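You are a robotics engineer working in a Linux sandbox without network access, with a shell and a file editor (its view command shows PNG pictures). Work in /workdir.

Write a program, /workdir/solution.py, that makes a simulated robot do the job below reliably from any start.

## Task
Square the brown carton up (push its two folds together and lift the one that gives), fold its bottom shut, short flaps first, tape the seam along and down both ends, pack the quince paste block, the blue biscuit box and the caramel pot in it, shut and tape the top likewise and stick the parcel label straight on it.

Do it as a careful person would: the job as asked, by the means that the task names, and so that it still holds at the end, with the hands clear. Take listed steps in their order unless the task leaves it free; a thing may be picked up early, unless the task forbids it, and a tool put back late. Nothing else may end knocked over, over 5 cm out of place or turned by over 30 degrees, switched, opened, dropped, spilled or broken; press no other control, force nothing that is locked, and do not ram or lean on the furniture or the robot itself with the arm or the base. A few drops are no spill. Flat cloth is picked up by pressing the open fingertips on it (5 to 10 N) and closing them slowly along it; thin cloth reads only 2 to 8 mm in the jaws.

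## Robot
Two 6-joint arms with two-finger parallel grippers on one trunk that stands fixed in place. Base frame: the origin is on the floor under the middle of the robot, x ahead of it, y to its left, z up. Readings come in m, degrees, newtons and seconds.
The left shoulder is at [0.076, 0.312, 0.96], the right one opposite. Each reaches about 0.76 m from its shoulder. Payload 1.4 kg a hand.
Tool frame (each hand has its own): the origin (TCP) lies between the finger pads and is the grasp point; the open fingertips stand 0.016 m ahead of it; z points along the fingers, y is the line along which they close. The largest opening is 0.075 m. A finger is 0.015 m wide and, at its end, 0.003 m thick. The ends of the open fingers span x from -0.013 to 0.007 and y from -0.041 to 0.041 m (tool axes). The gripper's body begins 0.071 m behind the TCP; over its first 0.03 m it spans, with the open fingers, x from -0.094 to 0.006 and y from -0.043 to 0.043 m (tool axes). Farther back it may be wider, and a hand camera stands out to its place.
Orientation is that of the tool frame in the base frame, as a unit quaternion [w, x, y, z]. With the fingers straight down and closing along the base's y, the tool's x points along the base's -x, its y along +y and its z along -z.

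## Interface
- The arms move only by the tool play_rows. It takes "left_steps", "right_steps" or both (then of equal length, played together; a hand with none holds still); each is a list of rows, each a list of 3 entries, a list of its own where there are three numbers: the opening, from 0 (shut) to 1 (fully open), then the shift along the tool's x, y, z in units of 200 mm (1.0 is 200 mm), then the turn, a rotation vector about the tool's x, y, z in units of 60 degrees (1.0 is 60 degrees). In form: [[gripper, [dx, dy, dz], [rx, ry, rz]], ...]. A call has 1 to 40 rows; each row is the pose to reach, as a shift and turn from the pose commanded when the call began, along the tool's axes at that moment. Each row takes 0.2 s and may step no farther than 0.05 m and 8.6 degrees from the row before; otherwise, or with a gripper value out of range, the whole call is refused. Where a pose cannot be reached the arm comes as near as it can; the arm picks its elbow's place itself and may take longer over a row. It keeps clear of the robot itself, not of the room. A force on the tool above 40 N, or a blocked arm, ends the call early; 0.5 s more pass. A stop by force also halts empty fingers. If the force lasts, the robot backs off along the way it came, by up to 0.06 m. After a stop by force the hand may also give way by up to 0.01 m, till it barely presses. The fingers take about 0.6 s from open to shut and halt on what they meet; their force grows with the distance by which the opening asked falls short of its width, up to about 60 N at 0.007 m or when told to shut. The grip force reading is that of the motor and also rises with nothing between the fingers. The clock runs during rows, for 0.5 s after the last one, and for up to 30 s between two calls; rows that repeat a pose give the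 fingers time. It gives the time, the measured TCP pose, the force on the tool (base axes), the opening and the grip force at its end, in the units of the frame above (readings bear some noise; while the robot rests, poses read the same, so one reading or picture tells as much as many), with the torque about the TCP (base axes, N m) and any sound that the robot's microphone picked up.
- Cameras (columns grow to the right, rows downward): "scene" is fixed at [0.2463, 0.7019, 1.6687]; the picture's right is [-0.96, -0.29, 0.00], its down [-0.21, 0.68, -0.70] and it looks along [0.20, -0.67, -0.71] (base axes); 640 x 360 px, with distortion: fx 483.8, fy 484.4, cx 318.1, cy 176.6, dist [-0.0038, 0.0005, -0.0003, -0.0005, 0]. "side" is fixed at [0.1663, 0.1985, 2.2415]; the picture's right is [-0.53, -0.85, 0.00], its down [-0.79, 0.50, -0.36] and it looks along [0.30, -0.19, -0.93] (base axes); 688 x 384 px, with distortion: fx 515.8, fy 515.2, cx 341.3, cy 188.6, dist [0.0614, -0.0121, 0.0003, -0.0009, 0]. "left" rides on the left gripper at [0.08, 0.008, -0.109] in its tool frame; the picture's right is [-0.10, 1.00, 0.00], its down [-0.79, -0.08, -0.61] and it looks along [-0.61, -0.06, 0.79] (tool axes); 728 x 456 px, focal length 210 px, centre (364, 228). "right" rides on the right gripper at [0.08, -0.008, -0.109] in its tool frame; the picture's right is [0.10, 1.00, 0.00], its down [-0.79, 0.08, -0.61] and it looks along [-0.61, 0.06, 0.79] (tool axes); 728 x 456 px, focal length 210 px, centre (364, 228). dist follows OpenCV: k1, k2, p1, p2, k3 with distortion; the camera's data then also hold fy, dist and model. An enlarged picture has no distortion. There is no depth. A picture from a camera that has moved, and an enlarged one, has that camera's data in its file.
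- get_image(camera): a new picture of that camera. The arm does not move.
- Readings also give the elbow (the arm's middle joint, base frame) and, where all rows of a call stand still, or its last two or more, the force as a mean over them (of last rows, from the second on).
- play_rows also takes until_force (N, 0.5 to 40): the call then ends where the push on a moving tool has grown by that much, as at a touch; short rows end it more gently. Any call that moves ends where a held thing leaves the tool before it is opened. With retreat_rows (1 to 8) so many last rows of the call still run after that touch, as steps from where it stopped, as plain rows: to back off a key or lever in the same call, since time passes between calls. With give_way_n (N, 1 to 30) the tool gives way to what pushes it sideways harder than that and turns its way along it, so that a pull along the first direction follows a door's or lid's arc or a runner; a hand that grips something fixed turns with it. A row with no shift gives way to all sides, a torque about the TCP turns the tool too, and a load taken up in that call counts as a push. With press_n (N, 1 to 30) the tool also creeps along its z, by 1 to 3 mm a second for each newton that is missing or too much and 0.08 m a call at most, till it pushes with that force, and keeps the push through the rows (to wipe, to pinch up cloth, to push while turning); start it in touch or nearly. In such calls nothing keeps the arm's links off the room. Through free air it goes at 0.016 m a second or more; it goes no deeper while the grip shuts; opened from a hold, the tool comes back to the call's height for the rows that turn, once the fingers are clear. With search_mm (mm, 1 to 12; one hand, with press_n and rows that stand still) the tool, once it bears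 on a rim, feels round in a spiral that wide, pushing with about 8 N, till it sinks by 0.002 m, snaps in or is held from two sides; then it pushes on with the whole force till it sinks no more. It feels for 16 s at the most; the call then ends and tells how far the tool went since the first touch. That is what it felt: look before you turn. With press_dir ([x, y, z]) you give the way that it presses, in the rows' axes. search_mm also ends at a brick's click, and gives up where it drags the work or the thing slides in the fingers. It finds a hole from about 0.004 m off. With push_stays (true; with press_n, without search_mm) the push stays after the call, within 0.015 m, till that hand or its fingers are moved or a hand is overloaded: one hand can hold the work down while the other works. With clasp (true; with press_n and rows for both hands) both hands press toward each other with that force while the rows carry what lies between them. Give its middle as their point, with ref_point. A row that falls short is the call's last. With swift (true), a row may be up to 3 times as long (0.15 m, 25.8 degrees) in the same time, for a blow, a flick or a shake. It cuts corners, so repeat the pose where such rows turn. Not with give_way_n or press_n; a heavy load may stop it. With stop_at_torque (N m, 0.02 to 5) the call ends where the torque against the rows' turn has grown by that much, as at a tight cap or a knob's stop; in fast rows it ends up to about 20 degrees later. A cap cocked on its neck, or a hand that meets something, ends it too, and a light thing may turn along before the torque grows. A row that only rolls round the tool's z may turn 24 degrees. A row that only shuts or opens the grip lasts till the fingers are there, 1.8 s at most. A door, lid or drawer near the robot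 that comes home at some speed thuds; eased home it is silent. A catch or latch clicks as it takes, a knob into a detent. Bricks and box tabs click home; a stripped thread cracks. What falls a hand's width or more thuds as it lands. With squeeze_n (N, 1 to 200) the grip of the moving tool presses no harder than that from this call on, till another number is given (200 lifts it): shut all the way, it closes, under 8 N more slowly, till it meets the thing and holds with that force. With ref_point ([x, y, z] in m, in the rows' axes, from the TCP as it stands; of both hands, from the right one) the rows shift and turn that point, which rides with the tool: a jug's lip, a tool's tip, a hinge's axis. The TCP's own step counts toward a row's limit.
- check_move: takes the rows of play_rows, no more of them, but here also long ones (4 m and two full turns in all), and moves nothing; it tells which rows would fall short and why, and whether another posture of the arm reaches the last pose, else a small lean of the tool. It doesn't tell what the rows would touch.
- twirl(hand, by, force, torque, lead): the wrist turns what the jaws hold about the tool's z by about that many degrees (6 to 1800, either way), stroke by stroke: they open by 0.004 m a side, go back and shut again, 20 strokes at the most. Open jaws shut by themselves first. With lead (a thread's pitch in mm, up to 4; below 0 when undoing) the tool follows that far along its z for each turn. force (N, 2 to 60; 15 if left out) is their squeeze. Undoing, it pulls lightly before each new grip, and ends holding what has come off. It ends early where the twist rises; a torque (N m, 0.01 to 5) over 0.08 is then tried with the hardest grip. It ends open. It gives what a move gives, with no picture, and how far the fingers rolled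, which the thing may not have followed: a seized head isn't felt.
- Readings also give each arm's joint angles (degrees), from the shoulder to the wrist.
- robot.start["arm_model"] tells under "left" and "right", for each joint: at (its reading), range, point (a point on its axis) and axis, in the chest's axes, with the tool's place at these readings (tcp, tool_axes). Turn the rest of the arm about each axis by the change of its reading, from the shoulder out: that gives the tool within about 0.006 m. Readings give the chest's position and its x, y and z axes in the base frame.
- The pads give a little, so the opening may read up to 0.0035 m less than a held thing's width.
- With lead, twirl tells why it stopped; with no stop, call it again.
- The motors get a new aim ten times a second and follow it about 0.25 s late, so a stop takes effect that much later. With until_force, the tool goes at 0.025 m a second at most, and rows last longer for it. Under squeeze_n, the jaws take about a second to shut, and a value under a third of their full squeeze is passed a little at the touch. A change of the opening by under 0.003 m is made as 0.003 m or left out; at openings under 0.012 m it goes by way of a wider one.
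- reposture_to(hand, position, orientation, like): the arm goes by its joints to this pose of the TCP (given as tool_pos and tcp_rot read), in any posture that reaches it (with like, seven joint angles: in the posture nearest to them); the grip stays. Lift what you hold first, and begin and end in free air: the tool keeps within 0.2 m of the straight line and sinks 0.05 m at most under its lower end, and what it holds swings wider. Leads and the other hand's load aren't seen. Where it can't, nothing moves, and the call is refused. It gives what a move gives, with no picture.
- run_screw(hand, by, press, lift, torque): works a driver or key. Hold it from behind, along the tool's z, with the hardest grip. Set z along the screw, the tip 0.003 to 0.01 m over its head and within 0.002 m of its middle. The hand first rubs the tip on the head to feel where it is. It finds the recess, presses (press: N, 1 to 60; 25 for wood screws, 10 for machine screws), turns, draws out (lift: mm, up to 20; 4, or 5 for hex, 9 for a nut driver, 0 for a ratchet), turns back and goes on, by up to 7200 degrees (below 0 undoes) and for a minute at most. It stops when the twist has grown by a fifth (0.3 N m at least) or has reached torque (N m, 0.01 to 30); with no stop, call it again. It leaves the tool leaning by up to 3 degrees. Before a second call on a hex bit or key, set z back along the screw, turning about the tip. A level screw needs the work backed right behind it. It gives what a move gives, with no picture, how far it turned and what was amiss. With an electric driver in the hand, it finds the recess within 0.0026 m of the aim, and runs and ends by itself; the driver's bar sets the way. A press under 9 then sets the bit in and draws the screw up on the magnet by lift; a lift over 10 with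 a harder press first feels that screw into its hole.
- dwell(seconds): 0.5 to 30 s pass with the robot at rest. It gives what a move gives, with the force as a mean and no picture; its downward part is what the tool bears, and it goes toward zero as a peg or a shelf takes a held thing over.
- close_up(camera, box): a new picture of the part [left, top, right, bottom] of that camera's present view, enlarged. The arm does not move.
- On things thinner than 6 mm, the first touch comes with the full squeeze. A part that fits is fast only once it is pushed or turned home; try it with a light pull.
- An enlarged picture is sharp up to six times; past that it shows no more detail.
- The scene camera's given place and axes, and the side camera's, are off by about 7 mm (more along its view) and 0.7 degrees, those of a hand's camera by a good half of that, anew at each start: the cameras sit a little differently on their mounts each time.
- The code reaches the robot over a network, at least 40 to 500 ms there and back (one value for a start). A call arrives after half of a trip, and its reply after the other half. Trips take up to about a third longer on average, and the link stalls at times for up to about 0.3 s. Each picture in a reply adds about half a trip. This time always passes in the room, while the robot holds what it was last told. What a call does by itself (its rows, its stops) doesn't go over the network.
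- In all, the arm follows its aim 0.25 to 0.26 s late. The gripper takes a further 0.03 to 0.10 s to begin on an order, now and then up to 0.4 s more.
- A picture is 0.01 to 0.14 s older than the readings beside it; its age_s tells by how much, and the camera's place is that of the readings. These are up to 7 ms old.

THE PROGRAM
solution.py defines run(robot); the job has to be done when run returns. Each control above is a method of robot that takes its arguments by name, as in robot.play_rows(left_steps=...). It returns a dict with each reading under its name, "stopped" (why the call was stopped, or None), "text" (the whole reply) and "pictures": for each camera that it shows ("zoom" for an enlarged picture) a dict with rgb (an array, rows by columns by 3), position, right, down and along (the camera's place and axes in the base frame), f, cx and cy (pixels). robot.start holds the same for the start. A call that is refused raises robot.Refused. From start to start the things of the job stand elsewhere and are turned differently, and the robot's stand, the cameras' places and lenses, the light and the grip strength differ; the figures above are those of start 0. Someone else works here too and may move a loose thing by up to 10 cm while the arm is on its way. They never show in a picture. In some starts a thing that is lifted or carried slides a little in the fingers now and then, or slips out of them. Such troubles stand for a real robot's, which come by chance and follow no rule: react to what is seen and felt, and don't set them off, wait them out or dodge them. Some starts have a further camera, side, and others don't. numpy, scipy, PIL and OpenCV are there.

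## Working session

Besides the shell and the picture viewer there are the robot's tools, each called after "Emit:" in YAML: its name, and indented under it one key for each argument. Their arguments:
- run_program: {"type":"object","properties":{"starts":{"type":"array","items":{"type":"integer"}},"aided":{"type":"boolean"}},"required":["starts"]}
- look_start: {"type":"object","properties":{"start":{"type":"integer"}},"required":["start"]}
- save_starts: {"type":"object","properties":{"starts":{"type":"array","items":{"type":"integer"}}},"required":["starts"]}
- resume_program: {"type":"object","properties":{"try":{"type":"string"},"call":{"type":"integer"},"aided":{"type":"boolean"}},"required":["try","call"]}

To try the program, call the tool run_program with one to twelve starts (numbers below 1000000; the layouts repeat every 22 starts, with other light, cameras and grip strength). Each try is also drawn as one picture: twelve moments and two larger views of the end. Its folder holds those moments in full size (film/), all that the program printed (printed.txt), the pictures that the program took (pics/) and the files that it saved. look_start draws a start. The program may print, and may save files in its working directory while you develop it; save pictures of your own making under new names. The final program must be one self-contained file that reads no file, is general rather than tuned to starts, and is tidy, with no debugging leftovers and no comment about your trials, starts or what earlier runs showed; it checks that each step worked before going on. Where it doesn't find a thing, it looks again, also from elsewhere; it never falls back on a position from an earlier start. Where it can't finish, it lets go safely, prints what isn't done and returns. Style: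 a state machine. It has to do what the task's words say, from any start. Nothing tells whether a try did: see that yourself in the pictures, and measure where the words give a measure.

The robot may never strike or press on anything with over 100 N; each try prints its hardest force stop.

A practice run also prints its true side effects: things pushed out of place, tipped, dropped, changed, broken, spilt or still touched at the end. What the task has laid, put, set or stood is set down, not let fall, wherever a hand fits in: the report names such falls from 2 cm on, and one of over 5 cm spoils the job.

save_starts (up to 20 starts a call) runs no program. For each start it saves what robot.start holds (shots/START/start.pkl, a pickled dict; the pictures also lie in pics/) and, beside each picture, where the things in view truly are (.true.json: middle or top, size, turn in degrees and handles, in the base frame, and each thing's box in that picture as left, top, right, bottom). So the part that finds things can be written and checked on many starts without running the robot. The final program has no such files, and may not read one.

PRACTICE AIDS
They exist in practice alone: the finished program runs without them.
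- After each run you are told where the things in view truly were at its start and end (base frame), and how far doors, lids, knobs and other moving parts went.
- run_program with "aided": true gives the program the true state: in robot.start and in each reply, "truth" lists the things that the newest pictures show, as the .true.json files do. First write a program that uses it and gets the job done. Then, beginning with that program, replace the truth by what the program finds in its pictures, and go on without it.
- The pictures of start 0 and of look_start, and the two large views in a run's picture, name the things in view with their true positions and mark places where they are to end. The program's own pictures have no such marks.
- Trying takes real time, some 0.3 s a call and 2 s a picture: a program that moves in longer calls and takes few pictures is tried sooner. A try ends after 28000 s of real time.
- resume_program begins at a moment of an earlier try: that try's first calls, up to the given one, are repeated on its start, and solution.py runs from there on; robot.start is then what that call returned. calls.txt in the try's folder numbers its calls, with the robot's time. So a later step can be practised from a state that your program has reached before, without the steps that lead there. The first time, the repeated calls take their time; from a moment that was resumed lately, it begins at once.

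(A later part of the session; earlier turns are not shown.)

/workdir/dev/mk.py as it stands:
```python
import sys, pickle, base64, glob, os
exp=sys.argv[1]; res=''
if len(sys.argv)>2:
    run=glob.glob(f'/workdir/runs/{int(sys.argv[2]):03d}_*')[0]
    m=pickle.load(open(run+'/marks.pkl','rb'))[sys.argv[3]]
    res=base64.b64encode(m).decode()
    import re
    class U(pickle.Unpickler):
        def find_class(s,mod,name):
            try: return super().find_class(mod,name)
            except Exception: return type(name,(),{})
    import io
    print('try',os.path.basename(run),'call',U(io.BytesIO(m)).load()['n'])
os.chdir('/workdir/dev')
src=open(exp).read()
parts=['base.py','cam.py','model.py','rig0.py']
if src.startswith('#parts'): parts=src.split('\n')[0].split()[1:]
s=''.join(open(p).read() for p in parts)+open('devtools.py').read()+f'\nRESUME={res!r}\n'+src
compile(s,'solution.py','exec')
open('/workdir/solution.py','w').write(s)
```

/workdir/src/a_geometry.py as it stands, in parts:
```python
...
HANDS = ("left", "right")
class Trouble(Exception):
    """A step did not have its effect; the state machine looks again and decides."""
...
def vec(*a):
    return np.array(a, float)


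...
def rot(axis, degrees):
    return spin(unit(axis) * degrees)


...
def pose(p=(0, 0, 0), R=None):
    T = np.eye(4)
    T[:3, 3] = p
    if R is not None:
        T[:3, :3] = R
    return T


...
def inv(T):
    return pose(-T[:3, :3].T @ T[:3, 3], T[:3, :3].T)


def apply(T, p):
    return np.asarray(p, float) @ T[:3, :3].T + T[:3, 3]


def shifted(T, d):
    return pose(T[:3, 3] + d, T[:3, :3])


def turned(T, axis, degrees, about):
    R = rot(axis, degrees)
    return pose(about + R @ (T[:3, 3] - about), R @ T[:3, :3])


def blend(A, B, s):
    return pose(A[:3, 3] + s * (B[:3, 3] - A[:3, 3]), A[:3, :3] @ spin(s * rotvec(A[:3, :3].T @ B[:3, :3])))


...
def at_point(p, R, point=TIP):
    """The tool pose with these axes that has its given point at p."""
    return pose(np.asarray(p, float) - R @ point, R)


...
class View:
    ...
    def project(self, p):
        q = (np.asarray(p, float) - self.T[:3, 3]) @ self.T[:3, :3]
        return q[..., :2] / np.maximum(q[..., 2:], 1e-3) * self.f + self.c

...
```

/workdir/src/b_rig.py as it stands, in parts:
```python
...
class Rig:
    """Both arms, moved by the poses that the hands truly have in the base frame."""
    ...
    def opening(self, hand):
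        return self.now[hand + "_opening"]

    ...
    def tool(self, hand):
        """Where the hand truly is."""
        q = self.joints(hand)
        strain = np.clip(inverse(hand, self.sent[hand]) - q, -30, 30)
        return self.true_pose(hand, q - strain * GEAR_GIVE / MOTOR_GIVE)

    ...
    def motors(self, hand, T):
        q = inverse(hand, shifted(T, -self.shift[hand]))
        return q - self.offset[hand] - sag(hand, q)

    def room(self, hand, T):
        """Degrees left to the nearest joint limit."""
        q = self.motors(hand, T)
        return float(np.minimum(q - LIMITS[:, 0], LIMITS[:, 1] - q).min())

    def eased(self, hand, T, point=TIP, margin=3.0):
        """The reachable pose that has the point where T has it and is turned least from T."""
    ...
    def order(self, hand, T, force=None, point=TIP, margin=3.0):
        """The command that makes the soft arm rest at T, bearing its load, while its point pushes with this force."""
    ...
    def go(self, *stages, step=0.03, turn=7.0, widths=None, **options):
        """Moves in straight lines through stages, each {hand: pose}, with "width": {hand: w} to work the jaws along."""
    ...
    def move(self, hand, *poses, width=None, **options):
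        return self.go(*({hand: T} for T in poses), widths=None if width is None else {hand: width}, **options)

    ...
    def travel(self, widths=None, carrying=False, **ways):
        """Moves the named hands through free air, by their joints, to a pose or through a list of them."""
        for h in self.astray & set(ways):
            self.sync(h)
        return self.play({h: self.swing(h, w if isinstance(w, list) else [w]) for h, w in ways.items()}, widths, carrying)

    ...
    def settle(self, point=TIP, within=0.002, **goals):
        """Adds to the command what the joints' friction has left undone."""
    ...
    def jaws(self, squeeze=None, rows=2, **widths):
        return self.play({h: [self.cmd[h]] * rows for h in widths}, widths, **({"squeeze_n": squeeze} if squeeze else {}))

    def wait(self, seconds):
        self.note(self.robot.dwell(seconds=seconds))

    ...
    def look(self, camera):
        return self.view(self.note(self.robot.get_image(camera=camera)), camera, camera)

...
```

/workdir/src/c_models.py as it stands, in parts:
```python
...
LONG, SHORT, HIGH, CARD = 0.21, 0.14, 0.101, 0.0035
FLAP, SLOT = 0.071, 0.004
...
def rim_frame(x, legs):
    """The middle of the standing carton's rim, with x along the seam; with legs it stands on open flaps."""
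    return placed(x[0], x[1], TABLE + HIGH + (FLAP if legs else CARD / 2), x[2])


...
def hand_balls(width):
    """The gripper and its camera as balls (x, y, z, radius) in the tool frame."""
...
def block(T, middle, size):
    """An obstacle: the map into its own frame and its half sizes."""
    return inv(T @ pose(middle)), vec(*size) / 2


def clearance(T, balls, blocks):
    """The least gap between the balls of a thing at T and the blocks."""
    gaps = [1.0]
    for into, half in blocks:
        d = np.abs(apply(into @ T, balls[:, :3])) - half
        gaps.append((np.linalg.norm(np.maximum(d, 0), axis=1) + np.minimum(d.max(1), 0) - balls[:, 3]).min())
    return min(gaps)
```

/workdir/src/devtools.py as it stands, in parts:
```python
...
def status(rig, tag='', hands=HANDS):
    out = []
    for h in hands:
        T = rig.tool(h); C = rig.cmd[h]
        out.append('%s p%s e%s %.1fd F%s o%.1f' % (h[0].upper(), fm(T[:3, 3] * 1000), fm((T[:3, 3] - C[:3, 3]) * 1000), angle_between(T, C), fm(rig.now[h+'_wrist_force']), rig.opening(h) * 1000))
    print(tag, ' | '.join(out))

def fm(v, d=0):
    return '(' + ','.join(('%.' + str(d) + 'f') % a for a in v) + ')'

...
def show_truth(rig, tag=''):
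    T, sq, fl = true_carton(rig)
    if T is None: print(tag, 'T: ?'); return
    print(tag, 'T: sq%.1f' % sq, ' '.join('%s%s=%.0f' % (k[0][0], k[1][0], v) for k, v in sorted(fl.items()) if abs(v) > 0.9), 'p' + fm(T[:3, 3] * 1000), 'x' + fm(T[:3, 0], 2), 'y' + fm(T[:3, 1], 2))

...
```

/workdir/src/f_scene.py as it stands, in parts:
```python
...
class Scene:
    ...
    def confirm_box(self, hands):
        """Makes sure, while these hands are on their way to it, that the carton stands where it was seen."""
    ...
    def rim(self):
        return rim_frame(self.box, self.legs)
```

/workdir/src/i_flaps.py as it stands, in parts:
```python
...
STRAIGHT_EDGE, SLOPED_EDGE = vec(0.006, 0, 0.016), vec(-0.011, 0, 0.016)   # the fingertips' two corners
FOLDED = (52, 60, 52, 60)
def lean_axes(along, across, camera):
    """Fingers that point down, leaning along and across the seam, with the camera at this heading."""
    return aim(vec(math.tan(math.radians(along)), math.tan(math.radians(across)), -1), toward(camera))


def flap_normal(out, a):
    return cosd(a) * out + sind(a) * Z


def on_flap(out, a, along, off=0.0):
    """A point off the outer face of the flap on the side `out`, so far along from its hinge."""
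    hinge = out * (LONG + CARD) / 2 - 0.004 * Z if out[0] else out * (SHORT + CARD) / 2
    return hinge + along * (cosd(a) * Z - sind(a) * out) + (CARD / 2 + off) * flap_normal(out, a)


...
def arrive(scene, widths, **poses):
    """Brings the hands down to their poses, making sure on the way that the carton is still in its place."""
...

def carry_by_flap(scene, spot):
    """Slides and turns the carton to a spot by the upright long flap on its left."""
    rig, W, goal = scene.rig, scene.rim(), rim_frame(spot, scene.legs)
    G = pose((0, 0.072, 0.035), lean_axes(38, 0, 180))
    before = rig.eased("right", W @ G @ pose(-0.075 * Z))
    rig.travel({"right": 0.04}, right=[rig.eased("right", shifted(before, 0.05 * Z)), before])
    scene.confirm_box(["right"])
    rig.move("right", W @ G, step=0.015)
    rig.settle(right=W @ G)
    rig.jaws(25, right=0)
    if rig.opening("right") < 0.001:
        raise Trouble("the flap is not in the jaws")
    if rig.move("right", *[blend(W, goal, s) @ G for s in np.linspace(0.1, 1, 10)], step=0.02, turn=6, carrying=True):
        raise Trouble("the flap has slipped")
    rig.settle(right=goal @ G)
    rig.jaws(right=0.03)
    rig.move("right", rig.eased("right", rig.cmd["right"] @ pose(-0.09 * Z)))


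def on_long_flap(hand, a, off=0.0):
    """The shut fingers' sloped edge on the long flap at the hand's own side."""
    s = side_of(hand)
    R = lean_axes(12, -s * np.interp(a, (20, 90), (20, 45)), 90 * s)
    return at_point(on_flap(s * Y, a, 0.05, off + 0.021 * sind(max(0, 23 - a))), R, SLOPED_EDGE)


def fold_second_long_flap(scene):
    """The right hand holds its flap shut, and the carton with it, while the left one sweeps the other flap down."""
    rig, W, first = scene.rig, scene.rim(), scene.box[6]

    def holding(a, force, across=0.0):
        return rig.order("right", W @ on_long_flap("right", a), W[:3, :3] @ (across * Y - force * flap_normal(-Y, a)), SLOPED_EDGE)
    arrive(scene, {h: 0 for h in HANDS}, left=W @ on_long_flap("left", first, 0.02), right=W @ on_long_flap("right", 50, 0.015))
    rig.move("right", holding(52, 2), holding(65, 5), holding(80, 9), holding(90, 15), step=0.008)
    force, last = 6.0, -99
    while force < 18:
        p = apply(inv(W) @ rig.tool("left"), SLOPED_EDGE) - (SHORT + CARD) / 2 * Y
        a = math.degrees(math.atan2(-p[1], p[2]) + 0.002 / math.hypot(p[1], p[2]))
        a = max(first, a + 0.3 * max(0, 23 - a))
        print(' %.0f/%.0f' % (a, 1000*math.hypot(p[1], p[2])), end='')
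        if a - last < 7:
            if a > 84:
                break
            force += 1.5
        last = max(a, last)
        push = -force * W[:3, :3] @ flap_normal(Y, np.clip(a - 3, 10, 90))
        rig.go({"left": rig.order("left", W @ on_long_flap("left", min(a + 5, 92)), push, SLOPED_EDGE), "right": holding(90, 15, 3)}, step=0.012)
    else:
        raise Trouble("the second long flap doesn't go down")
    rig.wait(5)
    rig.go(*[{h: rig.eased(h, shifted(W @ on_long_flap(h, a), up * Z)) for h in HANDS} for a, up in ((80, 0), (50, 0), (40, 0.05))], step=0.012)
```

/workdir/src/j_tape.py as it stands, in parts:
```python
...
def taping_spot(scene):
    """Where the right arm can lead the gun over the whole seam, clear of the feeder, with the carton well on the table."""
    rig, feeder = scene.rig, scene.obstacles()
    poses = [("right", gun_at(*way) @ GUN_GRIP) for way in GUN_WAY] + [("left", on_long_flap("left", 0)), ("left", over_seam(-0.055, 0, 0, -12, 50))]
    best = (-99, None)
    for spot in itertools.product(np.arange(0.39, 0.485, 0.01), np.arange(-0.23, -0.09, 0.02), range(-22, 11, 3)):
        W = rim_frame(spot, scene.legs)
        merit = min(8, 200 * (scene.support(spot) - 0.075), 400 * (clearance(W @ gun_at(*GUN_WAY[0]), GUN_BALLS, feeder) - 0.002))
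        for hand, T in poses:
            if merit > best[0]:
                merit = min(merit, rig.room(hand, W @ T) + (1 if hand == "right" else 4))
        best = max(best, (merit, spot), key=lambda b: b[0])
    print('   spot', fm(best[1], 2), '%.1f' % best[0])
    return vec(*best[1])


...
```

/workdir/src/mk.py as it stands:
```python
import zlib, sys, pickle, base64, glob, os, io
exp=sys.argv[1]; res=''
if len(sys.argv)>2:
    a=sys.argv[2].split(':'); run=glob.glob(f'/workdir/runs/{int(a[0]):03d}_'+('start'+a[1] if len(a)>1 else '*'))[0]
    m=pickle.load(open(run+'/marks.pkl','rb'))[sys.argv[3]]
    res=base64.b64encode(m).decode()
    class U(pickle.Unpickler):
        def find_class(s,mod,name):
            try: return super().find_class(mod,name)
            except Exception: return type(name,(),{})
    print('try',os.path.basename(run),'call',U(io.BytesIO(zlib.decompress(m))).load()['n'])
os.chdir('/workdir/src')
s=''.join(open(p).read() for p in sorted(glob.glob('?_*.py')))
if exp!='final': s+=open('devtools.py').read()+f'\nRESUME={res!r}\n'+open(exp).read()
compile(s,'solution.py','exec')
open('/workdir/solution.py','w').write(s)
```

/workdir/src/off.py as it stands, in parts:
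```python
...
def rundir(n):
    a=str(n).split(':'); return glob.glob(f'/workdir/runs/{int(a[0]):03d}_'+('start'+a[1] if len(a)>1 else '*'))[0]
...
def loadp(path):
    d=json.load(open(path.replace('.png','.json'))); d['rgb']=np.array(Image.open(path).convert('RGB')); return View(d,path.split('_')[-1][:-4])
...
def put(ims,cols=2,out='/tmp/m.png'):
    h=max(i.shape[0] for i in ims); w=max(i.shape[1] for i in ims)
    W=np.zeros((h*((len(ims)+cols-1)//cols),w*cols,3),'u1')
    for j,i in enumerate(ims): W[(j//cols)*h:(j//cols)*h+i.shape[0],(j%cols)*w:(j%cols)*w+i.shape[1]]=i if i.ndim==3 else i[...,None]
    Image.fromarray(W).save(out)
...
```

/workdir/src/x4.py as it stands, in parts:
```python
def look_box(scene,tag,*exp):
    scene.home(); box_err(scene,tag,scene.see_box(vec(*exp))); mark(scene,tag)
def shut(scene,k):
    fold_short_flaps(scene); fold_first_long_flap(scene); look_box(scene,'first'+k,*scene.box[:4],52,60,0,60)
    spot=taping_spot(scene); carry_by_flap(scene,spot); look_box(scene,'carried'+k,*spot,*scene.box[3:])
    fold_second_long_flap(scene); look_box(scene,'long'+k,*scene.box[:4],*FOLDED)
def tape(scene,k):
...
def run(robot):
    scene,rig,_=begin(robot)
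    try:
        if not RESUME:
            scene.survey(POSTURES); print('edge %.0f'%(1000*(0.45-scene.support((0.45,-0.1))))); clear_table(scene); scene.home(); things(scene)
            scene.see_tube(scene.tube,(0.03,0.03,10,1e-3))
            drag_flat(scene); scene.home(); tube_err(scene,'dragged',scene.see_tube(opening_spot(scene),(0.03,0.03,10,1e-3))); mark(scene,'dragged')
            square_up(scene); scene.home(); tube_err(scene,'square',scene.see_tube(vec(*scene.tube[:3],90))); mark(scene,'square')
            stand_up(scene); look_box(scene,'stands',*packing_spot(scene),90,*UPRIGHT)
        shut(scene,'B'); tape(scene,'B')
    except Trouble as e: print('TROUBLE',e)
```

```bash
cd /workdir/src; python3 - <<'E'
s=open('i_flaps.py').read()
i=s.index('def fold_second_long_flap')
s=s[:i]+'''def fold_second_long_flap(scene):
    """The right hand holds its flap shut, and the carton with it, while the left one sweeps the other flap down."""
    rig, W, first = scene.rig, scene.rim(), scene.box[6]

    def holding(a, force, across=0.0):
        return rig.order("right", W @ on_long_flap("right", a), W[:3, :3] @ (across * Y - force * flap_normal(-Y, a)), SLOPED_EDGE)

    def tip(hand):
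        return apply(inv(W) @ rig.tool(hand), SLOPED_EDGE)
    arrive(scene, {h: 0 for h in HANDS}, left=W @ on_long_flap("left", first, 0.02), right=W @ on_long_flap("right", 50, 0.015))
    rig.move("right", holding(52, 2), holding(65, 5), holding(80, 9), holding(90, 15), holding(90, 24, 2), step=0.008)
    force, last, anchor = 6.0, -99, tip("right")
    while force < 18:
        slid = (tip("right") - anchor)[1] * Y
        p = tip("left") - slid - (SHORT + CARD) / 2 * Y
        a = math.degrees(math.atan2(-p[1], p[2]) + 0.002 / math.hypot(p[1], p[2]))
        a = max(first, a + 0.3 * max(0, 23 - a))
        print(' %.0f/%.0f' % (a, 1000*math.hypot(p[1], p[2])), fm(1000*tip('right')), end=''); rig.look('scene'); show_truth(rig)
        if a - last < 7:
            if a > 84:
                break
            force += 1.5
        last = max(a, last)
        push = -force * flap_normal(Y, np.clip(a - 3, 10, 90))
        rig.go({"left": rig.order("left", W @ shifted(on_long_flap("left", min(a + 5, 92)), slid), W[:3, :3] @ push, SLOPED_EDGE),
                "right": holding(90, 24, min(6, -push[1]))}, step=0.012)
    else:
        raise Trouble("the second long flap doesn't go down")
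    rig.wait(5)
    rig.go({"right": holding(90, 12)},
           *[{h: rig.eased(h, shifted(W @ on_long_flap(h, a), up * Z)) for h in HANDS} for a, up in ((80, 0), (50, 0), (40, 0.05))], step=0.012)
'''
open('i_flaps.py','w').write(s)
s=open('x4.py').read()
s=s.replace("        shut(scene,'B'); tape(scene,'B')","        fold_second_long_flap(scene); look_box(scene,'longB',*scene.box[:4],*FOLDED); tape(scene,'B')")
open('x5.py','w').write(s)
E
python3 mk.py x5.py 57:13 carriedB
```

```text
try 057_start13 call 125
```

Emit:
resume_program:
  try: "057_start13"
  call: 125
  aided: true

```text
start 13: the program ran to its end; ended at 258 s after 35 calls; force stops 0; side effects: gal carton is still touched; gal carton back bottom is still touched; gal carton front bottom is still touched; picture: runs/058_start13/film.png
truly, at the start (base frame, m): brown carton middle [0.475, -0.08, 0.742], turned -90.0 degrees; quince paste block middle [0.361, 0.182, 0.758], turned -178.0 degrees; brown carton inside top [0.43, -0.08, 0.813], turned -90.0 degrees; blue biscuit box middle [0.61, 0.275, 0.761], turned -114.0 degrees; caramel pot middle [0.45, 0.358, 0.764], turned 125.0 degrees; parcel label middle [0.665, 0.11, 0.815], turned -90.0 degrees; brown carton front bottom flap middle [0.389, -0.08, 0.742], turned to 0.0 degrees (shut 90.0, open 0.0); brown carton left bottom flap middle [0.393, -0.045, 0.748], turned to 0.0 degrees (shut 90.0, open 0.0); brown carton back bottom flap middle [0.389, -0.22, 0.751], turned to 0.0 degrees (shut 90.0, open 0.0); brown carton right bottom flap middle [0.393, -0.255, 0.744], turned to -0.0 degrees (shut 90.0, open 0.0); brown carton left wall middle [0.475, -0.045, 0.748], turned to 2.0 degrees (shut 90.0, open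 0.0); brown carton back wall middle [0.475, -0.22, 0.751], turned to 178.0 degrees (shut 90.0, open 0.0); brown carton right wall middle [0.475, -0.255, 0.744], turned to 2.0 degrees (shut 90.0, open 0.0); brown carton left top flap middle [0.557, -0.045, 0.748], turned to 0.0 degrees (shut 90.0, open 0.0); brown carton front top flap middle [0.561, -0.08, 0.742], turned to 0.0 degrees (shut 90.0, open 0.0); brown carton back top flap middle [0.561, -0.22, 0.751], turned to 0.0 degrees (shut 90.0, open 0.0)
truly, at the end (base frame, m): brown carton middle [0.43, -0.108, 0.861], turned 172.0 degrees; quince paste block middle [0.538, 0.365, 0.758], turned -90.0 degrees; brown carton inside top [0.421, -0.18, 0.904], turned 172.0 degrees; blue biscuit box middle [0.61, 0.275, 0.761], turned -114.0 degrees; caramel pot middle [0.45, 0.358, 0.764], turned 125.0 degrees; parcel label middle [0.665, 0.11, 0.815], turned -90.0 degrees; brown carton front bottom flap middle [0.43, -0.111, 0.947], turned to 1.9 degrees (shut 90.0, open 0.0); brown carton back bottom flap middle [0.413, -0.216, 0.909], turned to 90.4 degrees (shut 90.0, open 0.0); brown carton left bottom flap middle [0.49, -0.189, 0.906], turned to 90.0 degrees (shut 90.0, open 0.0); brown carton right bottom flap middle [0.348, -0.172, 0.906], turned to 90.0 degrees (shut 90.0, open 0.0); brown carton back wall middle [0.408, -0.25, 0.857], turned to 91.4 degrees (shut 90.0, open 0.0); brown carton left wall middle [0.525, -0.193, 0.859], turned to 88.6 degrees (shut 90.0, open 0.0); brown carton right wall middle [0.313, -0.165, 0.859], turned to 88.6 degrees (shut 90.0, open 0.0); brown carton front top flap middle [0.431, -0.103, 0.775], turned to -4.0 degrees (shut 90.0, open 0.0); brown carton back top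 flap middle [0.41, -0.236, 0.773], turned to 19.5 degrees (shut 90.0, open 0.0); brown carton left top flap middle [0.525, -0.191, 0.777], turned to 1.0 degrees (shut 90.0, open 0.0)
truly, parts that move: brown carton front bottom flap turns from 90 (shut) to 0 (open) degrees: 0 at the start, -1.4 to 13.6 on the way, 1.9 at the end; brown carton left bottom flap turns from 90 (shut) to 0 (open) degrees: 0 at the start, 0 to 117.5 on the way, 90 at the end; brown carton back bottom flap turns from 90 (shut) to 0 (open) degrees: 0 at the start, -12.1 to 90.4 on the way, 90.4 at the end; brown carton right bottom flap turns from 90 (shut) to 0 (open) degrees: -0 at the start, -0 to 117.8 on the way, 90 at the end; brown carton left wall turns from 90 (shut) to 0 (open) degrees: 2 at the start, 2 to 135 on the way, 88.6 at the end; brown carton back wall turns from 90 (shut) to 0 (open) degrees: 178 at the start, 45 to 178 on the way, 91.4 at the end; brown carton right wall turns from 90 (shut) to 0 (open) degrees: 2 at the start, 2 to 135 on the way, 88.6 at the end; brown carton left top flap turns from 90 (shut) to 0 (open) degrees: 0 at the start, 0 to 3.3 on the way, 1 at the end
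   confirm (-1,1,-0) 0.60
 0/57 (12,-19,14) T: sq88.7 bb=90 ft=2 lb=90 lt=1 rb=90 p(425,-145,861) x(-0.00,0.00,-1.00) y(0.99,-0.11,-0.00)
 18/57 (12,-17,14) T: sq88.7 bb=90 fb=14 ft=3 lb=90 lt=1 rb=90 p(426,-144,861) x(-0.00,-0.00,-1.00) y(0.99,-0.11,-0.00)
 43/75 (6,-12,6) T: sq88.6 bb=90 bt=19 fb=6 ft=-4 lb=90 lt=1 rb=90 p(421,-179,859) x(0.00,0.03,-1.00) y(0.99,-0.13,-0.00)
 57/55 (5,-12,6) T: sq88.6 bb=90 bt=19 fb=9 ft=-4 lb=90 lt=1 rb=90 p(421,-179,859) x(0.00,0.03,-1.00) y(0.99,-0.13,-0.00)
 76/42 (6,-12,6) T: sq88.6 bb=90 bt=19 fb=9 ft=-4 lb=90 lt=1 rb=90 p(421,-179,859) x(0.00,0.03,-1.00) y(0.99,-0.13,-0.00)
 82/40 (6,-14,6) T: sq88.6 bb=90 bt=19 fb=4 ft=-4 lb=90 lt=1 rb=90 p(421,-179,859) x(0.00,0.03,-1.00) y(0.99,-0.13,-0.00)
 82/39 (7,-14,6) T: sq88.6 bb=90 bt=19 fb=2 ft=-4 lb=90 lt=1 rb=90 p(421,-179,859) x(0.00,0.03,-1.00) y(0.99,-0.13,-0.00)
 82/39 (7,-14,6) T: sq88.6 bb=90 bt=20 fb=2 ft=-4 lb=90 lt=1 rb=90 p(421,-179,859) x(0.00,0.03,-1.00) y(0.99,-0.13,-0.00)
 81/40 (7,-13,6) T: sq88.6 bb=90 bt=20 fb=2 ft=-4 lb=90 lt=1 rb=90 p(421,-179,859) x(0.00,0.03,-1.00) y(0.99,-0.13,-0.00)
 80/40 (6,-13,6) T: sq88.6 bb=90 bt=20 fb=2 ft=-4 lb=90 lt=1 rb=90 p(421,-179,859) x(0.00,0.03,-1.00) y(0.99,-0.13,-0.00)
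 80/42 (6,-12,6) T: sq88.6 bb=90 bt=20 fb=2 ft=-4 lb=90 lt=1 rb=90 p(421,-179,859) x(0.00,0.03,-1.00) y(0.99,-0.13,-0.00)
 81/42 (5,-12,6) T: sq88.6 bb=90 bt=20 fb=2 ft=-4 lb=90 lt=1 rb=90 p(421,-179,859) x(0.00,0.03,-1.00) y(0.99,-0.13,-0.00)
 79/42 (6,-12,6) T: sq88.6 bb=90 bt=20 fb=2 ft=-4 lb=90 lt=1 rb=90 p(421,-179,859) x(0.00,0.03,-1.00) y(0.99,-0.13,-0.00)
TROUBLE the second long flap doesn't go down
```

```bash
cd /workdir/src; cat > /tmp/v.py <<'E'
exec(open('/workdir/src/off.py').read())
import sys
r=rundir(sys.argv[1]); cam=sys.argv[2]; fs=sorted(glob.glob(f'{r}/pics/*_{cam}.png'))
idx=eval(sys.argv[3]); p=vec(*eval(sys.argv[4])); half=int(sys.argv[5]); k=float(sys.argv[6]) if len(sys.argv)>6 else 3; cols=int(sys.argv[7]) if len(sys.argv)>7 else 3
print(len(fs),[os.path.basename(f)[:3] for f in fs][-30:])
ims=[]
for i in idx:
    v=loadp(fs[i]); u=np.int32(v.project(p)); im=cv2.copyMakeBorder(v.rgb,200,200,200,200,0)[u[1]+200-half:u[1]+200+half,u[0]+200-half:u[0]+200+half]
    im=cv2.resize(im,None,fx=k,fy=k,interpolation=cv2.INTER_CUBIC); cv2.putText(im,os.path.basename(fs[i])[:3],(3,14),0,0.5,(255,255,0),1); ims.append(im)
put(ims,cols)
E
python3 /tmp/v.py 58 scene "[-13,-12,-11,-10]" "(0.42,-0.2,0.92)" 70 3 4; ls ../runs/058_start13/pics | tail -22 | tr '\n' ' '
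```

```text
13 ['162', '164', '166', '168', '170', '172', '174', '176', '178', '180', '182', '184', '186']
166_scene.json 166_scene.png 168_scene.json 168_scene.png 170_scene.json 170_scene.png 172_scene.json 172_scene.png 174_scene.json 174_scene.png 176_scene.json 176_scene.png 178_scene.json 178_scene.png 180_scene.json 180_scene.png 182_scene.json 182_scene.png 184_scene.json 184_scene.png 186_scene.json 186_scene.png 
```

View /tmp/m.png

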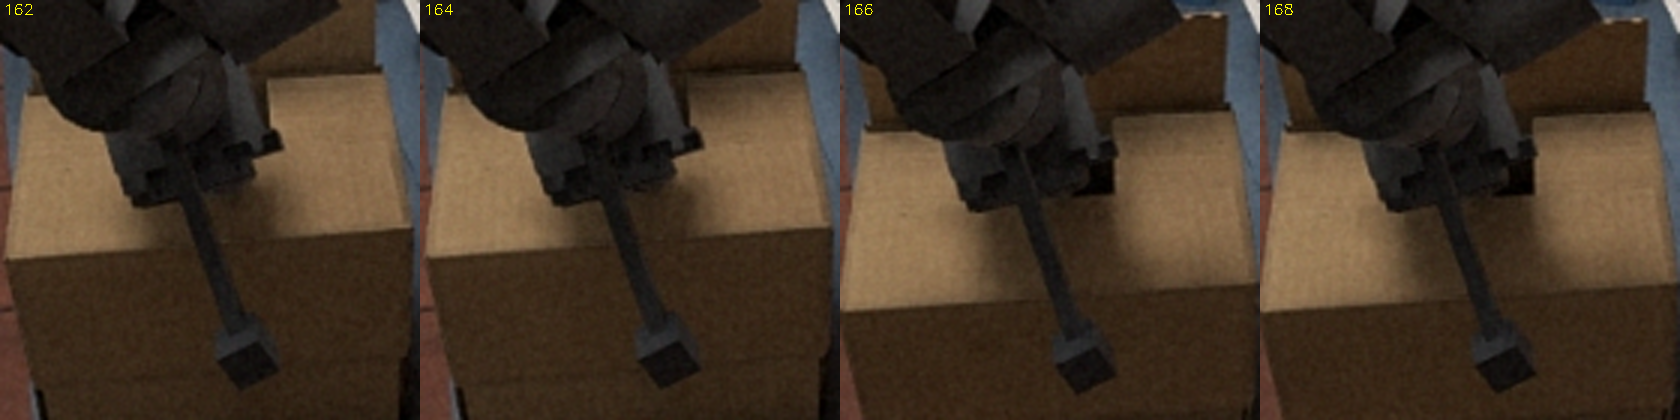

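```bash
cd /workdir/src; python3 - <<'E'
s=open('i_flaps.py').read()
i=s.index('def carry_by_flap')
s=s[:i]+'''def flap_pinch(a):
    """The right hand's pose on the left long flap, which leans by this angle."""
    return turned(pose((-0.02, 0.072, 0.04), lean_axes(38, 0, 180)), X, a, vec(0, 0.072, 0))


def on_left_flap(a, off=0.0):
    """The left hand's shut fingers on that flap."""
    return at_point(on_flap(Y, a, 0.05, off) + 0.04 * X, lean_axes(15, -np.interp(a, (50, 90), (36, 42)), 90), STRAIGHT_EDGE)


def carry_by_flap(scene, spot):
    """Slides and turns the carton to a spot by the upright long flap on its left, and keeps hold of that."""
    rig, W, goal, G = scene.rig, scene.rim(), rim_frame(spot, scene.legs), flap_pinch(scene.box[6])
    before = rig.eased("right", W @ G @ pose(-0.075 * Z))
    rig.travel({"right": 0.04}, right=[rig.eased("right", shifted(before, 0.05 * Z)), before])
    scene.confirm_box(["right"])
    rig.move("right", W @ G, step=0.015)
    rig.settle(right=W @ G)
    rig.jaws(40, right=0)
    if rig.opening("right") < 0.001:
        raise Trouble("the flap is not in the jaws")
    if rig.move("right", *[blend(W, goal, s) @ G for s in np.linspace(0.1, 1, 10)], step=0.02, turn=6, carrying=True):
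        raise Trouble("the flap has slipped")
    rig.settle(right=goal @ G)
    scene.box = vec(*spot, *scene.box[3:])


def fold_second_long_flap(scene):
    """Leans the flap that the right hand holds, hands it over to the left fingers and presses it shut."""
    rig, W = scene.rig, scene.rim()

    def pressing(a, force=0.0, off=0.0):
        return rig.order("left", W @ on_left_flap(a, off), -force * W[:3, :3] @ flap_normal(Y, min(90, a + 14)), STRAIGHT_EDGE)
    rig.move("right", *[rig.order("right", W @ flap_pinch(a), -5 * Z) for a in np.linspace(scene.box[6], 56, 6)], step=0.01, turn=5)
    rig.look('scene'); show_truth(rig, 'leaned'); status(rig)
    rig.travel({"left": 0}, left=[rig.eased("left", shifted(pressing(50, off=0.05), 0.05 * Z)), pressing(50, off=0.02)])
    rig.settle(point=STRAIGHT_EDGE, left=pressing(50, off=0.02))
    rig.move("left", pressing(52, 2), pressing(56, 7), step=0.008)
    rig.look('scene'); show_truth(rig, 'taken'); status(rig)
    rig.jaws(right=0.014)
    out = W @ flap_pinch(54) @ pose(-0.06 * Z)
    rig.move("right", rig.eased("right", out), rig.eased("right", shifted(out, 0.05 * Z)), step=0.012)
    rig.look('scene'); show_truth(rig, 'out'); status(rig)
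    rig.move("left", pressing(66, 10), pressing(78, 12), pressing(90, 15), step=0.008)
    rig.wait(3)
    rig.look('scene'); show_truth(rig, 'shut'); status(rig)
    rig.move("left", pressing(85), pressing(55), pressing(45, off=0.04), step=0.012)
'''
open('i_flaps.py','w').write(s)
s=open('j_tape.py').read()
s=s.replace('("left", on_long_flap("left", 0)), ','("left", on_left_flap(90)), ("right", flap_pinch(56)), ')
open('j_tape.py','w').write(s)
s=open('x4.py').read()
s=s.replace("carry_by_flap(scene,spot); look_box(scene,'carried'+k,*spot,*scene.box[3:])","carry_by_flap(scene,spot)")
open('x4.py','w').write(s)
s=s.replace("        shut(scene,'B'); tape(scene,'B')","        carry_by_flap(scene,taping_spot(scene)); fold_second_long_flap(scene); look_box(scene,'longB',*scene.box[:4],*FOLDED); tape(scene,'B')")
open('x5.py','w').write(s)
E
cat > /tmp/t.py <<'E'
exec(open('/workdir/src/off.py').read())
rig=Rig.__new__(Rig); rig.offset={h:np.zeros(6) for h in HANDS}; rig.shift={h:np.zeros(3) for h in HANDS}
for legs in (True,False):
  for spot in [(.40,-.13,-5),(.42,-.15,-7),(.44,-.2,-10),(.47,-.15,-15),(.47,-.2,-20)]:
    W=rim_frame(spot,legs)
    print(legs,spot,[round(rig.room('right',W@flap_pinch(a))) for a in (0,20,40,56)],round(rig.room('right',W@flap_pinch(54)@pose(-.06*Z))),[round(rig.room('left',W@on_left_flap(a))) for a in (50,70,90)], fm(rig.motors('right',W@flap_pinch(56))))
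print(rig.room('right',rim_frame((.425,.01,90),True)@flap_pinch(0)),rig.room('right',rim_frame((.47,.01,90),True)@flap_pinch(0)),rig.room('right',rim_frame((.425,.01,90),False)@flap_pinch(0)))
E
python3 /tmp/t.py; python3 mk.py x5.py 57:13 firstB
```

```text
True (0.4, -0.13, -5) [49, 55, 39, 27] 23 [38, 43, 49] (19,-4,148,-27,70,57)
True (0.42, -0.15, -7) [50, 57, 41, 29] 26 [19, 26, 34] (15,-1,146,-27,68,56)
True (0.44, -0.2, -10) [53, 56, 42, 31] 28 [-36, -29, -19] (5,0,144,-25,62,52)
True (0.47, -0.15, -15) [43, 67, 51, 38] 32 [-37, -30, -22] (15,7,137,-28,75,60)
True (0.47, -0.2, -20) [45, 66, 48, 35] 30 [-69, -63, -54] (8,5,140,-28,73,59)
False (0.4, -0.13, -5) [60, 45, 30, 21] 14 [51, 54, 58] (19,14,154,-51,70,57)
False (0.42, -0.15, -7) [61, 47, 32, 24] 16 [37, 40, 45] (15,15,151,-49,68,56)
False (0.44, -0.2, -10) [62, 46, 34, 26] 19 [-17, -12, 10] (5,16,149,-46,62,52)
False (0.47, -0.15, -15) [58, 60, 43, 34] 24 [-17, -13, 7] (15,22,141,-47,75,60)
False (0.47, -0.2, -20) [60, 56, 40, 31] 22 [-50, -45, -39] (8,20,144,-48,73,59)
46.004210722348404 40.74875243741202 58.48823326706116
try 057_start13 call 111
```

```bash
cd /workdir/src; sed -i 's/lean_axes(15, -np.interp(a, (50, 90), (36, 42)), 90), STRAIGHT_EDGE)/lean_axes(30, -42, 120), STRAIGHT_EDGE)/; s/pose((-0.02, 0.072, 0.04)/pose((-0.035, 0.072, 0.04)/; s/on_flap(Y, a, 0.05, off) + 0.04 \* X/on_flap(Y, a, 0.05, off) + 0.028 * X/' i_flaps.py; python3 /tmp/t.py; python3 mk.py x5.py 57:13 firstB
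```

```text
True (0.4, -0.13, -5) [48, 53, 36, 24] 21 [58, 59, 60] (21,-7,151,-27,71,58)
True (0.42, -0.15, -7) [49, 55, 38, 26] 23 [46, 47, 49] (16,-4,149,-27,69,57)
True (0.44, -0.2, -10) [52, 54, 39, 28] 26 [16, 17, 20] (6,-3,147,-25,62,53)
True (0.47, -0.15, -15) [43, 67, 48, 35] 30 [16, 18, 22] (17,5,140,-29,77,61)
True (0.47, -0.2, -20) [45, 63, 45, 32] 27 [-30, -28, -25] (10,2,143,-29,75,60)
False (0.4, -0.13, -5) [59, 43, 27, 18] 11 [68, 68, 69] (21,12,157,-52,71,58)
False (0.42, -0.15, -7) [61, 44, 29, 21] 13 [57, 57, 58] (16,14,154,-51,69,57)
False (0.44, -0.2, -10) [59, 44, 30, 23] 16 [33, 32, 33] (6,14,152,-48,62,53)
False (0.47, -0.15, -15) [58, 58, 40, 31] 21 [33, 33, 35] (17,20,144,-48,77,61)
False (0.47, -0.2, -20) [59, 53, 37, 27] 19 [-13, -13, -4] (10,18,148,-49,75,60)
45.30555643233345 40.23244860078879 57.683766964586304
try 057_start13 call 111
```

Emit:
resume_program:
  try: "057_start13"
  call: 111
  aided: true

```text
start 13: the program ran to its end; ended at 299 s after 73 calls; force stops 0; side effects: none; picture: runs/059_start13/film.png
truly, at the start (base frame, m): brown carton middle [0.475, -0.08, 0.742], turned -90.0 degrees; quince paste block middle [0.361, 0.182, 0.758], turned -178.0 degrees; brown carton inside top [0.43, -0.08, 0.813], turned -90.0 degrees; blue biscuit box middle [0.61, 0.275, 0.761], turned -114.0 degrees; caramel pot middle [0.45, 0.358, 0.764], turned 125.0 degrees; parcel label middle [0.665, 0.11, 0.815], turned -90.0 degrees; brown carton front bottom flap middle [0.389, -0.08, 0.742], turned to 0.0 degrees (shut 90.0, open 0.0); brown carton left bottom flap middle [0.393, -0.045, 0.748], turned to 0.0 degrees (shut 90.0, open 0.0); brown carton back bottom flap middle [0.389, -0.22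, 0.751], turned to 0.0 degrees (shut 90.0, open 0.0); brown carton right bottom flap middle [0.393, -0.255, 0.744], turned to -0.0 degrees (shut 90.0, open 0.0); brown carton left wall middle [0.475, -0.045, 0.748], turned to 2.0 degrees (shut 90.0, open 0.0); brown carton back wall middle [0.475, -0.22, 0.751], turned to 178.0 degrees (shut 90.0, open 0.0); brown carton right wall middle [0.475, -0.255, 0.744], turned to 2.0 degrees (shut 90.0, open 0.0); brown carton left top flap middle [0.557, -0.045, 0.748], turned to 0.0 degrees (shut 90.0, open 0.0); brown carton front top flap middle [0.561, -0.08, 0.742], turned to 0.0 degrees (shut 90.0, open 0.0); brown carton back top flap middle [0.561, -0.22, 0.751], turned to 0.0 degrees (shut 90.0, open 0.0)
truly, at the end (base frame, m): brown carton middle [0.394, -0.17, 0.862], turned 164.0 degrees; quince paste block middle [0.538, 0.365, 0.758], turned -90.0 degrees; brown carton inside top [0.374, -0.241, 0.904], turned 164.0 degrees; blue biscuit box middle [0.61, 0.275, 0.761], turned -114.0 degrees; caramel pot middle [0.45, 0.358, 0.764], turned 125.0 degrees; parcel label middle [0.665, 0.11, 0.815], turned -90.0 degrees; brown carton back bottom flap middle [0.358, -0.284, 0.932], turned to 48.6 degrees (shut 90.0, open 0.0); brown carton right bottom flap middle [0.304, -0.222, 0.907], turned to 87.6 degrees (shut 90.0, open 0.0); brown carton front bottom flap middle [0.39, -0.184, 0.947], turned to 17.5 degrees (shut 90.0, open 0.0); brown carton left bottom flap middle [0.441, -0.259, 0.91], turned to 85.6 degrees (shut 90.0, open 0.0); brown carton back wall middle [0.353, -0.307, 0.856], turned to 91.2 degrees (shut 90.0, open 0.0); brown carton right wall middle [0.271, -0.21, 0.858], turned to 88.8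 degrees (shut 90.0, open 0.0); brown carton left wall middle [0.476, -0.268, 0.86], turned to 88.8 degrees (shut 90.0, open 0.0); brown carton back top flap middle [0.35, -0.32, 0.773], turned to -27.2 degrees (shut 90.0, open 0.0); brown carton right top flap middle [0.273, -0.206, 0.776], turned to 0.2 degrees (shut 90.0, open 0.0); brown carton left top flap middle [0.478, -0.265, 0.778], turned to -0.2 degrees (shut 90.0, open 0.0)
truly, parts that move: brown carton front bottom flap turns from 90 (shut) to 0 (open) degrees: 0 at the start, -1.4 to 35.7 on the way, 17.5 at the end; brown carton left bottom flap turns from 90 (shut) to 0 (open) degrees: 0 at the start, 0 to 117.5 on the way, 85.6 at the end; brown carton back bottom flap turns from 90 (shut) to 0 (open) degrees: 0 at the start, -12.1 to 90.3 on the way, 48.6 at the end; brown carton right bottom flap turns from 90 (shut) to 0 (open) degrees: -0 at the start, -0 to 117.8 on the way, 87.6 at the end; brown carton left wall turns from 90 (shut) to 0 (open) degrees: 2 at the start, 2 to 135 on the way, 88.8 at the end; brown carton back wall turns from 90 (shut) to 0 (open) degrees: 178 at the start, 45 to 178 on the way, 91.2 at the end; brown carton right wall turns from 90 (shut) to 0 (open) degrees: 2 at the start, 2 to 135 on the way, 88.8 at the end; brown carton left top flap turns from 90 (shut) to 0 (open) degrees: 0 at the start, -0.5 to 5.6 on the way, -0.2 at the end
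   spot (0.43,-0.19,-13.00) 8.0
   confirm (-1,1,1) 0.90
leaned T: sq87.9 bb=51 bt=-55 fb=35 lb=88 rb=88 rt=-2 p(443,-177,874) x(0.08,0.36,-0.93) y(0.98,-0.22,0.00)
 L p(336,276,1076) e(1,-1,1) 0.5d F(1,0,0) o34.4 | R p(419,-147,967) e(35,5,69) 12.9d F(-6,-1,21) o3.5
taken T: sq87.2 bb=52 fb=36 lb=88 lt=6 rb=89 rt=-5 p(448,-180,874) x(0.08,0.37,-0.93) y(0.98,-0.22,-0.00)
 L p(469,-146,983) e(34,5,78) 11.2d F(2,6,14) o0.0 | R p(423,-148,969) e(39,4,71) 13.9d F(-4,-3,18) o3.0
out T: sq88.9 bb=49 fb=19 lb=86 rb=88 p(373,-218,895) x(0.10,0.42,-0.90) y(0.91,-0.40,-0.09)
 L p(440,-155,928) e(5,-5,23) 3.4d F(0,-0,2) o0.0 | R p(355,-176,998) e(-6,-4,-15) 3.0d F(-0,0,-3) o14.1
shut T: sq88.9 bb=49 fb=22 lb=86 rb=88 p(366,-225,893) x(0.03,0.36,-0.93) y(0.92,-0.37,-0.11)
 L p(417,-106,824) e(11,-3,14) 2.7d F(1,1,1) o0.0 | R p(351,-178,994) e(-9,-6,-20) 4.8d F(-1,-1,0) o14.2
longB box (372,-241,-16,91,49,86,18,88) e (12,6,0,-3,-4,-25,6,-28) z910 tilt3 a0.65
MARK longB 140 t 255.7
TROUBLE the tape gun doesn't stay in its place
```

```bash
cd /workdir/src; cat > /tmp/t.py <<'E'
exec(open('/workdir/src/off.py').read())
rig=Rig.__new__(Rig); rig.offset={h:np.zeros(6) for h in HANDS}; rig.shift={h:np.zeros(3) for h in HANDS}
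def fp(a,lean,x,up): return turned(pose((x, 0.072, up), lean_axes(lean, 0, 180)), X, a, vec(0, 0.072, 0))
first=[block(pose(on_flap(-Y,52,FLAP/2,-CARD/2),rot(X,-52)),(0,0,0),(LONG-.008,CARD,FLAP))]
top=[block(np.eye(4),(0,0,-.05),(LONG+.007,SHORT+.007,.1))]
for lean,x,up in ((38,-.035,.04),(50,-.075,.035),(55,-.07,.035),(60,-.065,.035),(45,-.082,.035)):
  print(lean,x,up,'gap',[round(1000*clearance(fp(a,lean,x,up),hand_balls(.0035),first)) for a in (30,40,50,56)],[round(1000*clearance(fp(a,lean,x,up),hand_balls(.0035),top)) for a in (0,40,56)])
  for legs in (True,False):
    print('   ',legs,[[round(rig.room('right',rim_frame(spot,legs)@fp(a,lean,x,up))) for a in (0,30,52)]+[round(rig.room('right',rim_frame(spot,legs)@fp(52,lean,x,up)@pose(-.05*Z)))] for spot in [(.40,-.13,-5),(.43,-.19,-13),(.47,-.15,-15),(.43,-.1,25),(.425,.01,90)]])
E
python3 /tmp/t.py
```

```text
38 -0.035 0.04 gap [22, 7, -2, -9] [25, 16, 10]
    True [[48, 44, 27, 23], [49, 45, 28, 25], [43, 57, 38, 33], [61, 54, 41, 37], [45, 6, -36, -46]]
    False [[59, 35, 20, 13], [60, 36, 22, 15], [58, 48, 33, 24], [53, 45, 41, 37], [58, 20, -28, -35]]
50 -0.075 0.035 gap [28, 15, 2, -6] [22, 13, 8]
    True [[46, 31, 14, 10], [47, 31, 14, 10], [46, 43, 26, 19], [42, 32, 25, 23], [44, 17, -16, -38]]
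    False [[46, 21, 7, -1], [46, 21, 8, -1], [46, 35, 21, 11], [31, 23, 19, 14], [44, 31, -4, -22]]
55 -0.07 0.035 gap [26, 14, 2, -8] [22, 14, 8]
    True [[41, 29, 12, 8], [43, 29, 13, 8], [42, 41, 25, 18], [37, 28, 21, 18], [39, 24, -8, -27]]
    False [[41, 20, 6, -2], [43, 20, 7, -2], [42, 34, 20, 11], [27, 19, 16, 10], [39, 27, 4, -14]]
60 -0.065 0.035 gap [24, 12, 1, -9] [23, 14, 8]
    True [[37, 27, 11, 7], [39, 26, 12, 6], [38, 39, 24, 17], [33, 25, 18, 13], [35, 23, 2, -19]]
    False [[37, 18, 6, -3], [39, 18, 7, -3], [38, 32, 20, 11], [24, 16, 14, 6], [35, 23, 13, -7]]
45 -0.082 0.035 gap [31, 18, 3, -5] [21, 13, 7]
    True [[50, 33, 15, 12], [51, 33, 16, 13], [50, 45, 27, 21], [46, 36, 29, 28], [48, 11, -24, -46]]
    False [[50, 23, 7, 0], [49, 23, 8, 1], [50, 37, 21, 12], [35, 26, 22, 19], [48, 25, -11, -31]]
```

```bash
cd /workdir/src; python3 /tmp/v.py 59 scene "[0,1,2]" "(0.42,-0.2,0.9)" 110 2.4 3; ls ../runs/059_start13/film | tr '\n' ' '; cat ../runs/059_start13/calls.txt | sed -n 112,128p | cut -c1-150
```

```text
8 ['147', '153', '156', '159', '174', '185', '196', '207']
00_0s.png 01_20s.png 02_43s.png 03_74s.png 04_96s.png 05_131s.png 06_156s.png 07_186s.png 08_220s.png 09_245s.png 10_276s.png 11_299s.png 112 208.4 s play_rows
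113 208.5 s close_up
114 208.8 s get_image
115 210.6 s play_rows
116 211.5 s play_rows
117 214.3 s play_rows
118 218.9 s play_rows
119 219.8 s play_rows
120 224.1 s play_rows
121 224.3 s get_image
122 227.9 s play_rows
123 228.8 s play_rows
124 229.6 s play_rows
125 230.5 s play_rows
126 233.0 s play_rows
127 233.1 s get_image
128 234.5 s play_rows
```

View /tmp/m.png

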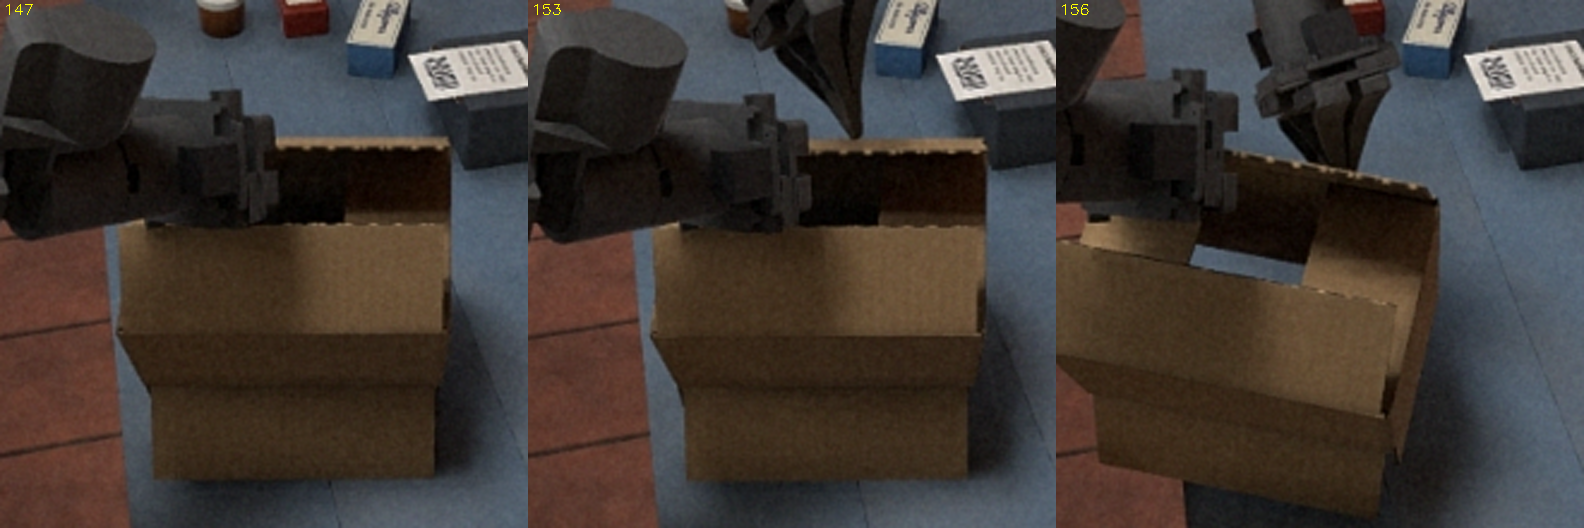

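```bash
cd /workdir/src; sed -i 's/pose((-0.035, 0.072, 0.04), lean_axes(38, 0, 180))/pose((-0.078, 0.072, 0.035), lean_axes(50, 0, 180))/; s/on_flap(Y, a, 0.05, off) + 0.028 \* X, lean_axes(30, -42, 120)/on_flap(Y, a, 0.05, off) + 0.01 * X, lean_axes(22, -42, 110)/; s/np.linspace(scene.box\[6\], 56, 6)/np.linspace(scene.box[6], 54, 6)/; s/out = W @ flap_pinch(54) @ pose(-0.06 \* Z)/out = W @ flap_pinch(50) @ pose((-0.015, 0, -0.05))/' i_flaps.py; sed -i 's/flap_pinch(56)/flap_pinch(54)/' j_tape.py; python3 mk.py x5.py 57:13 firstB
```

```text
try 057_start13 call 111
```

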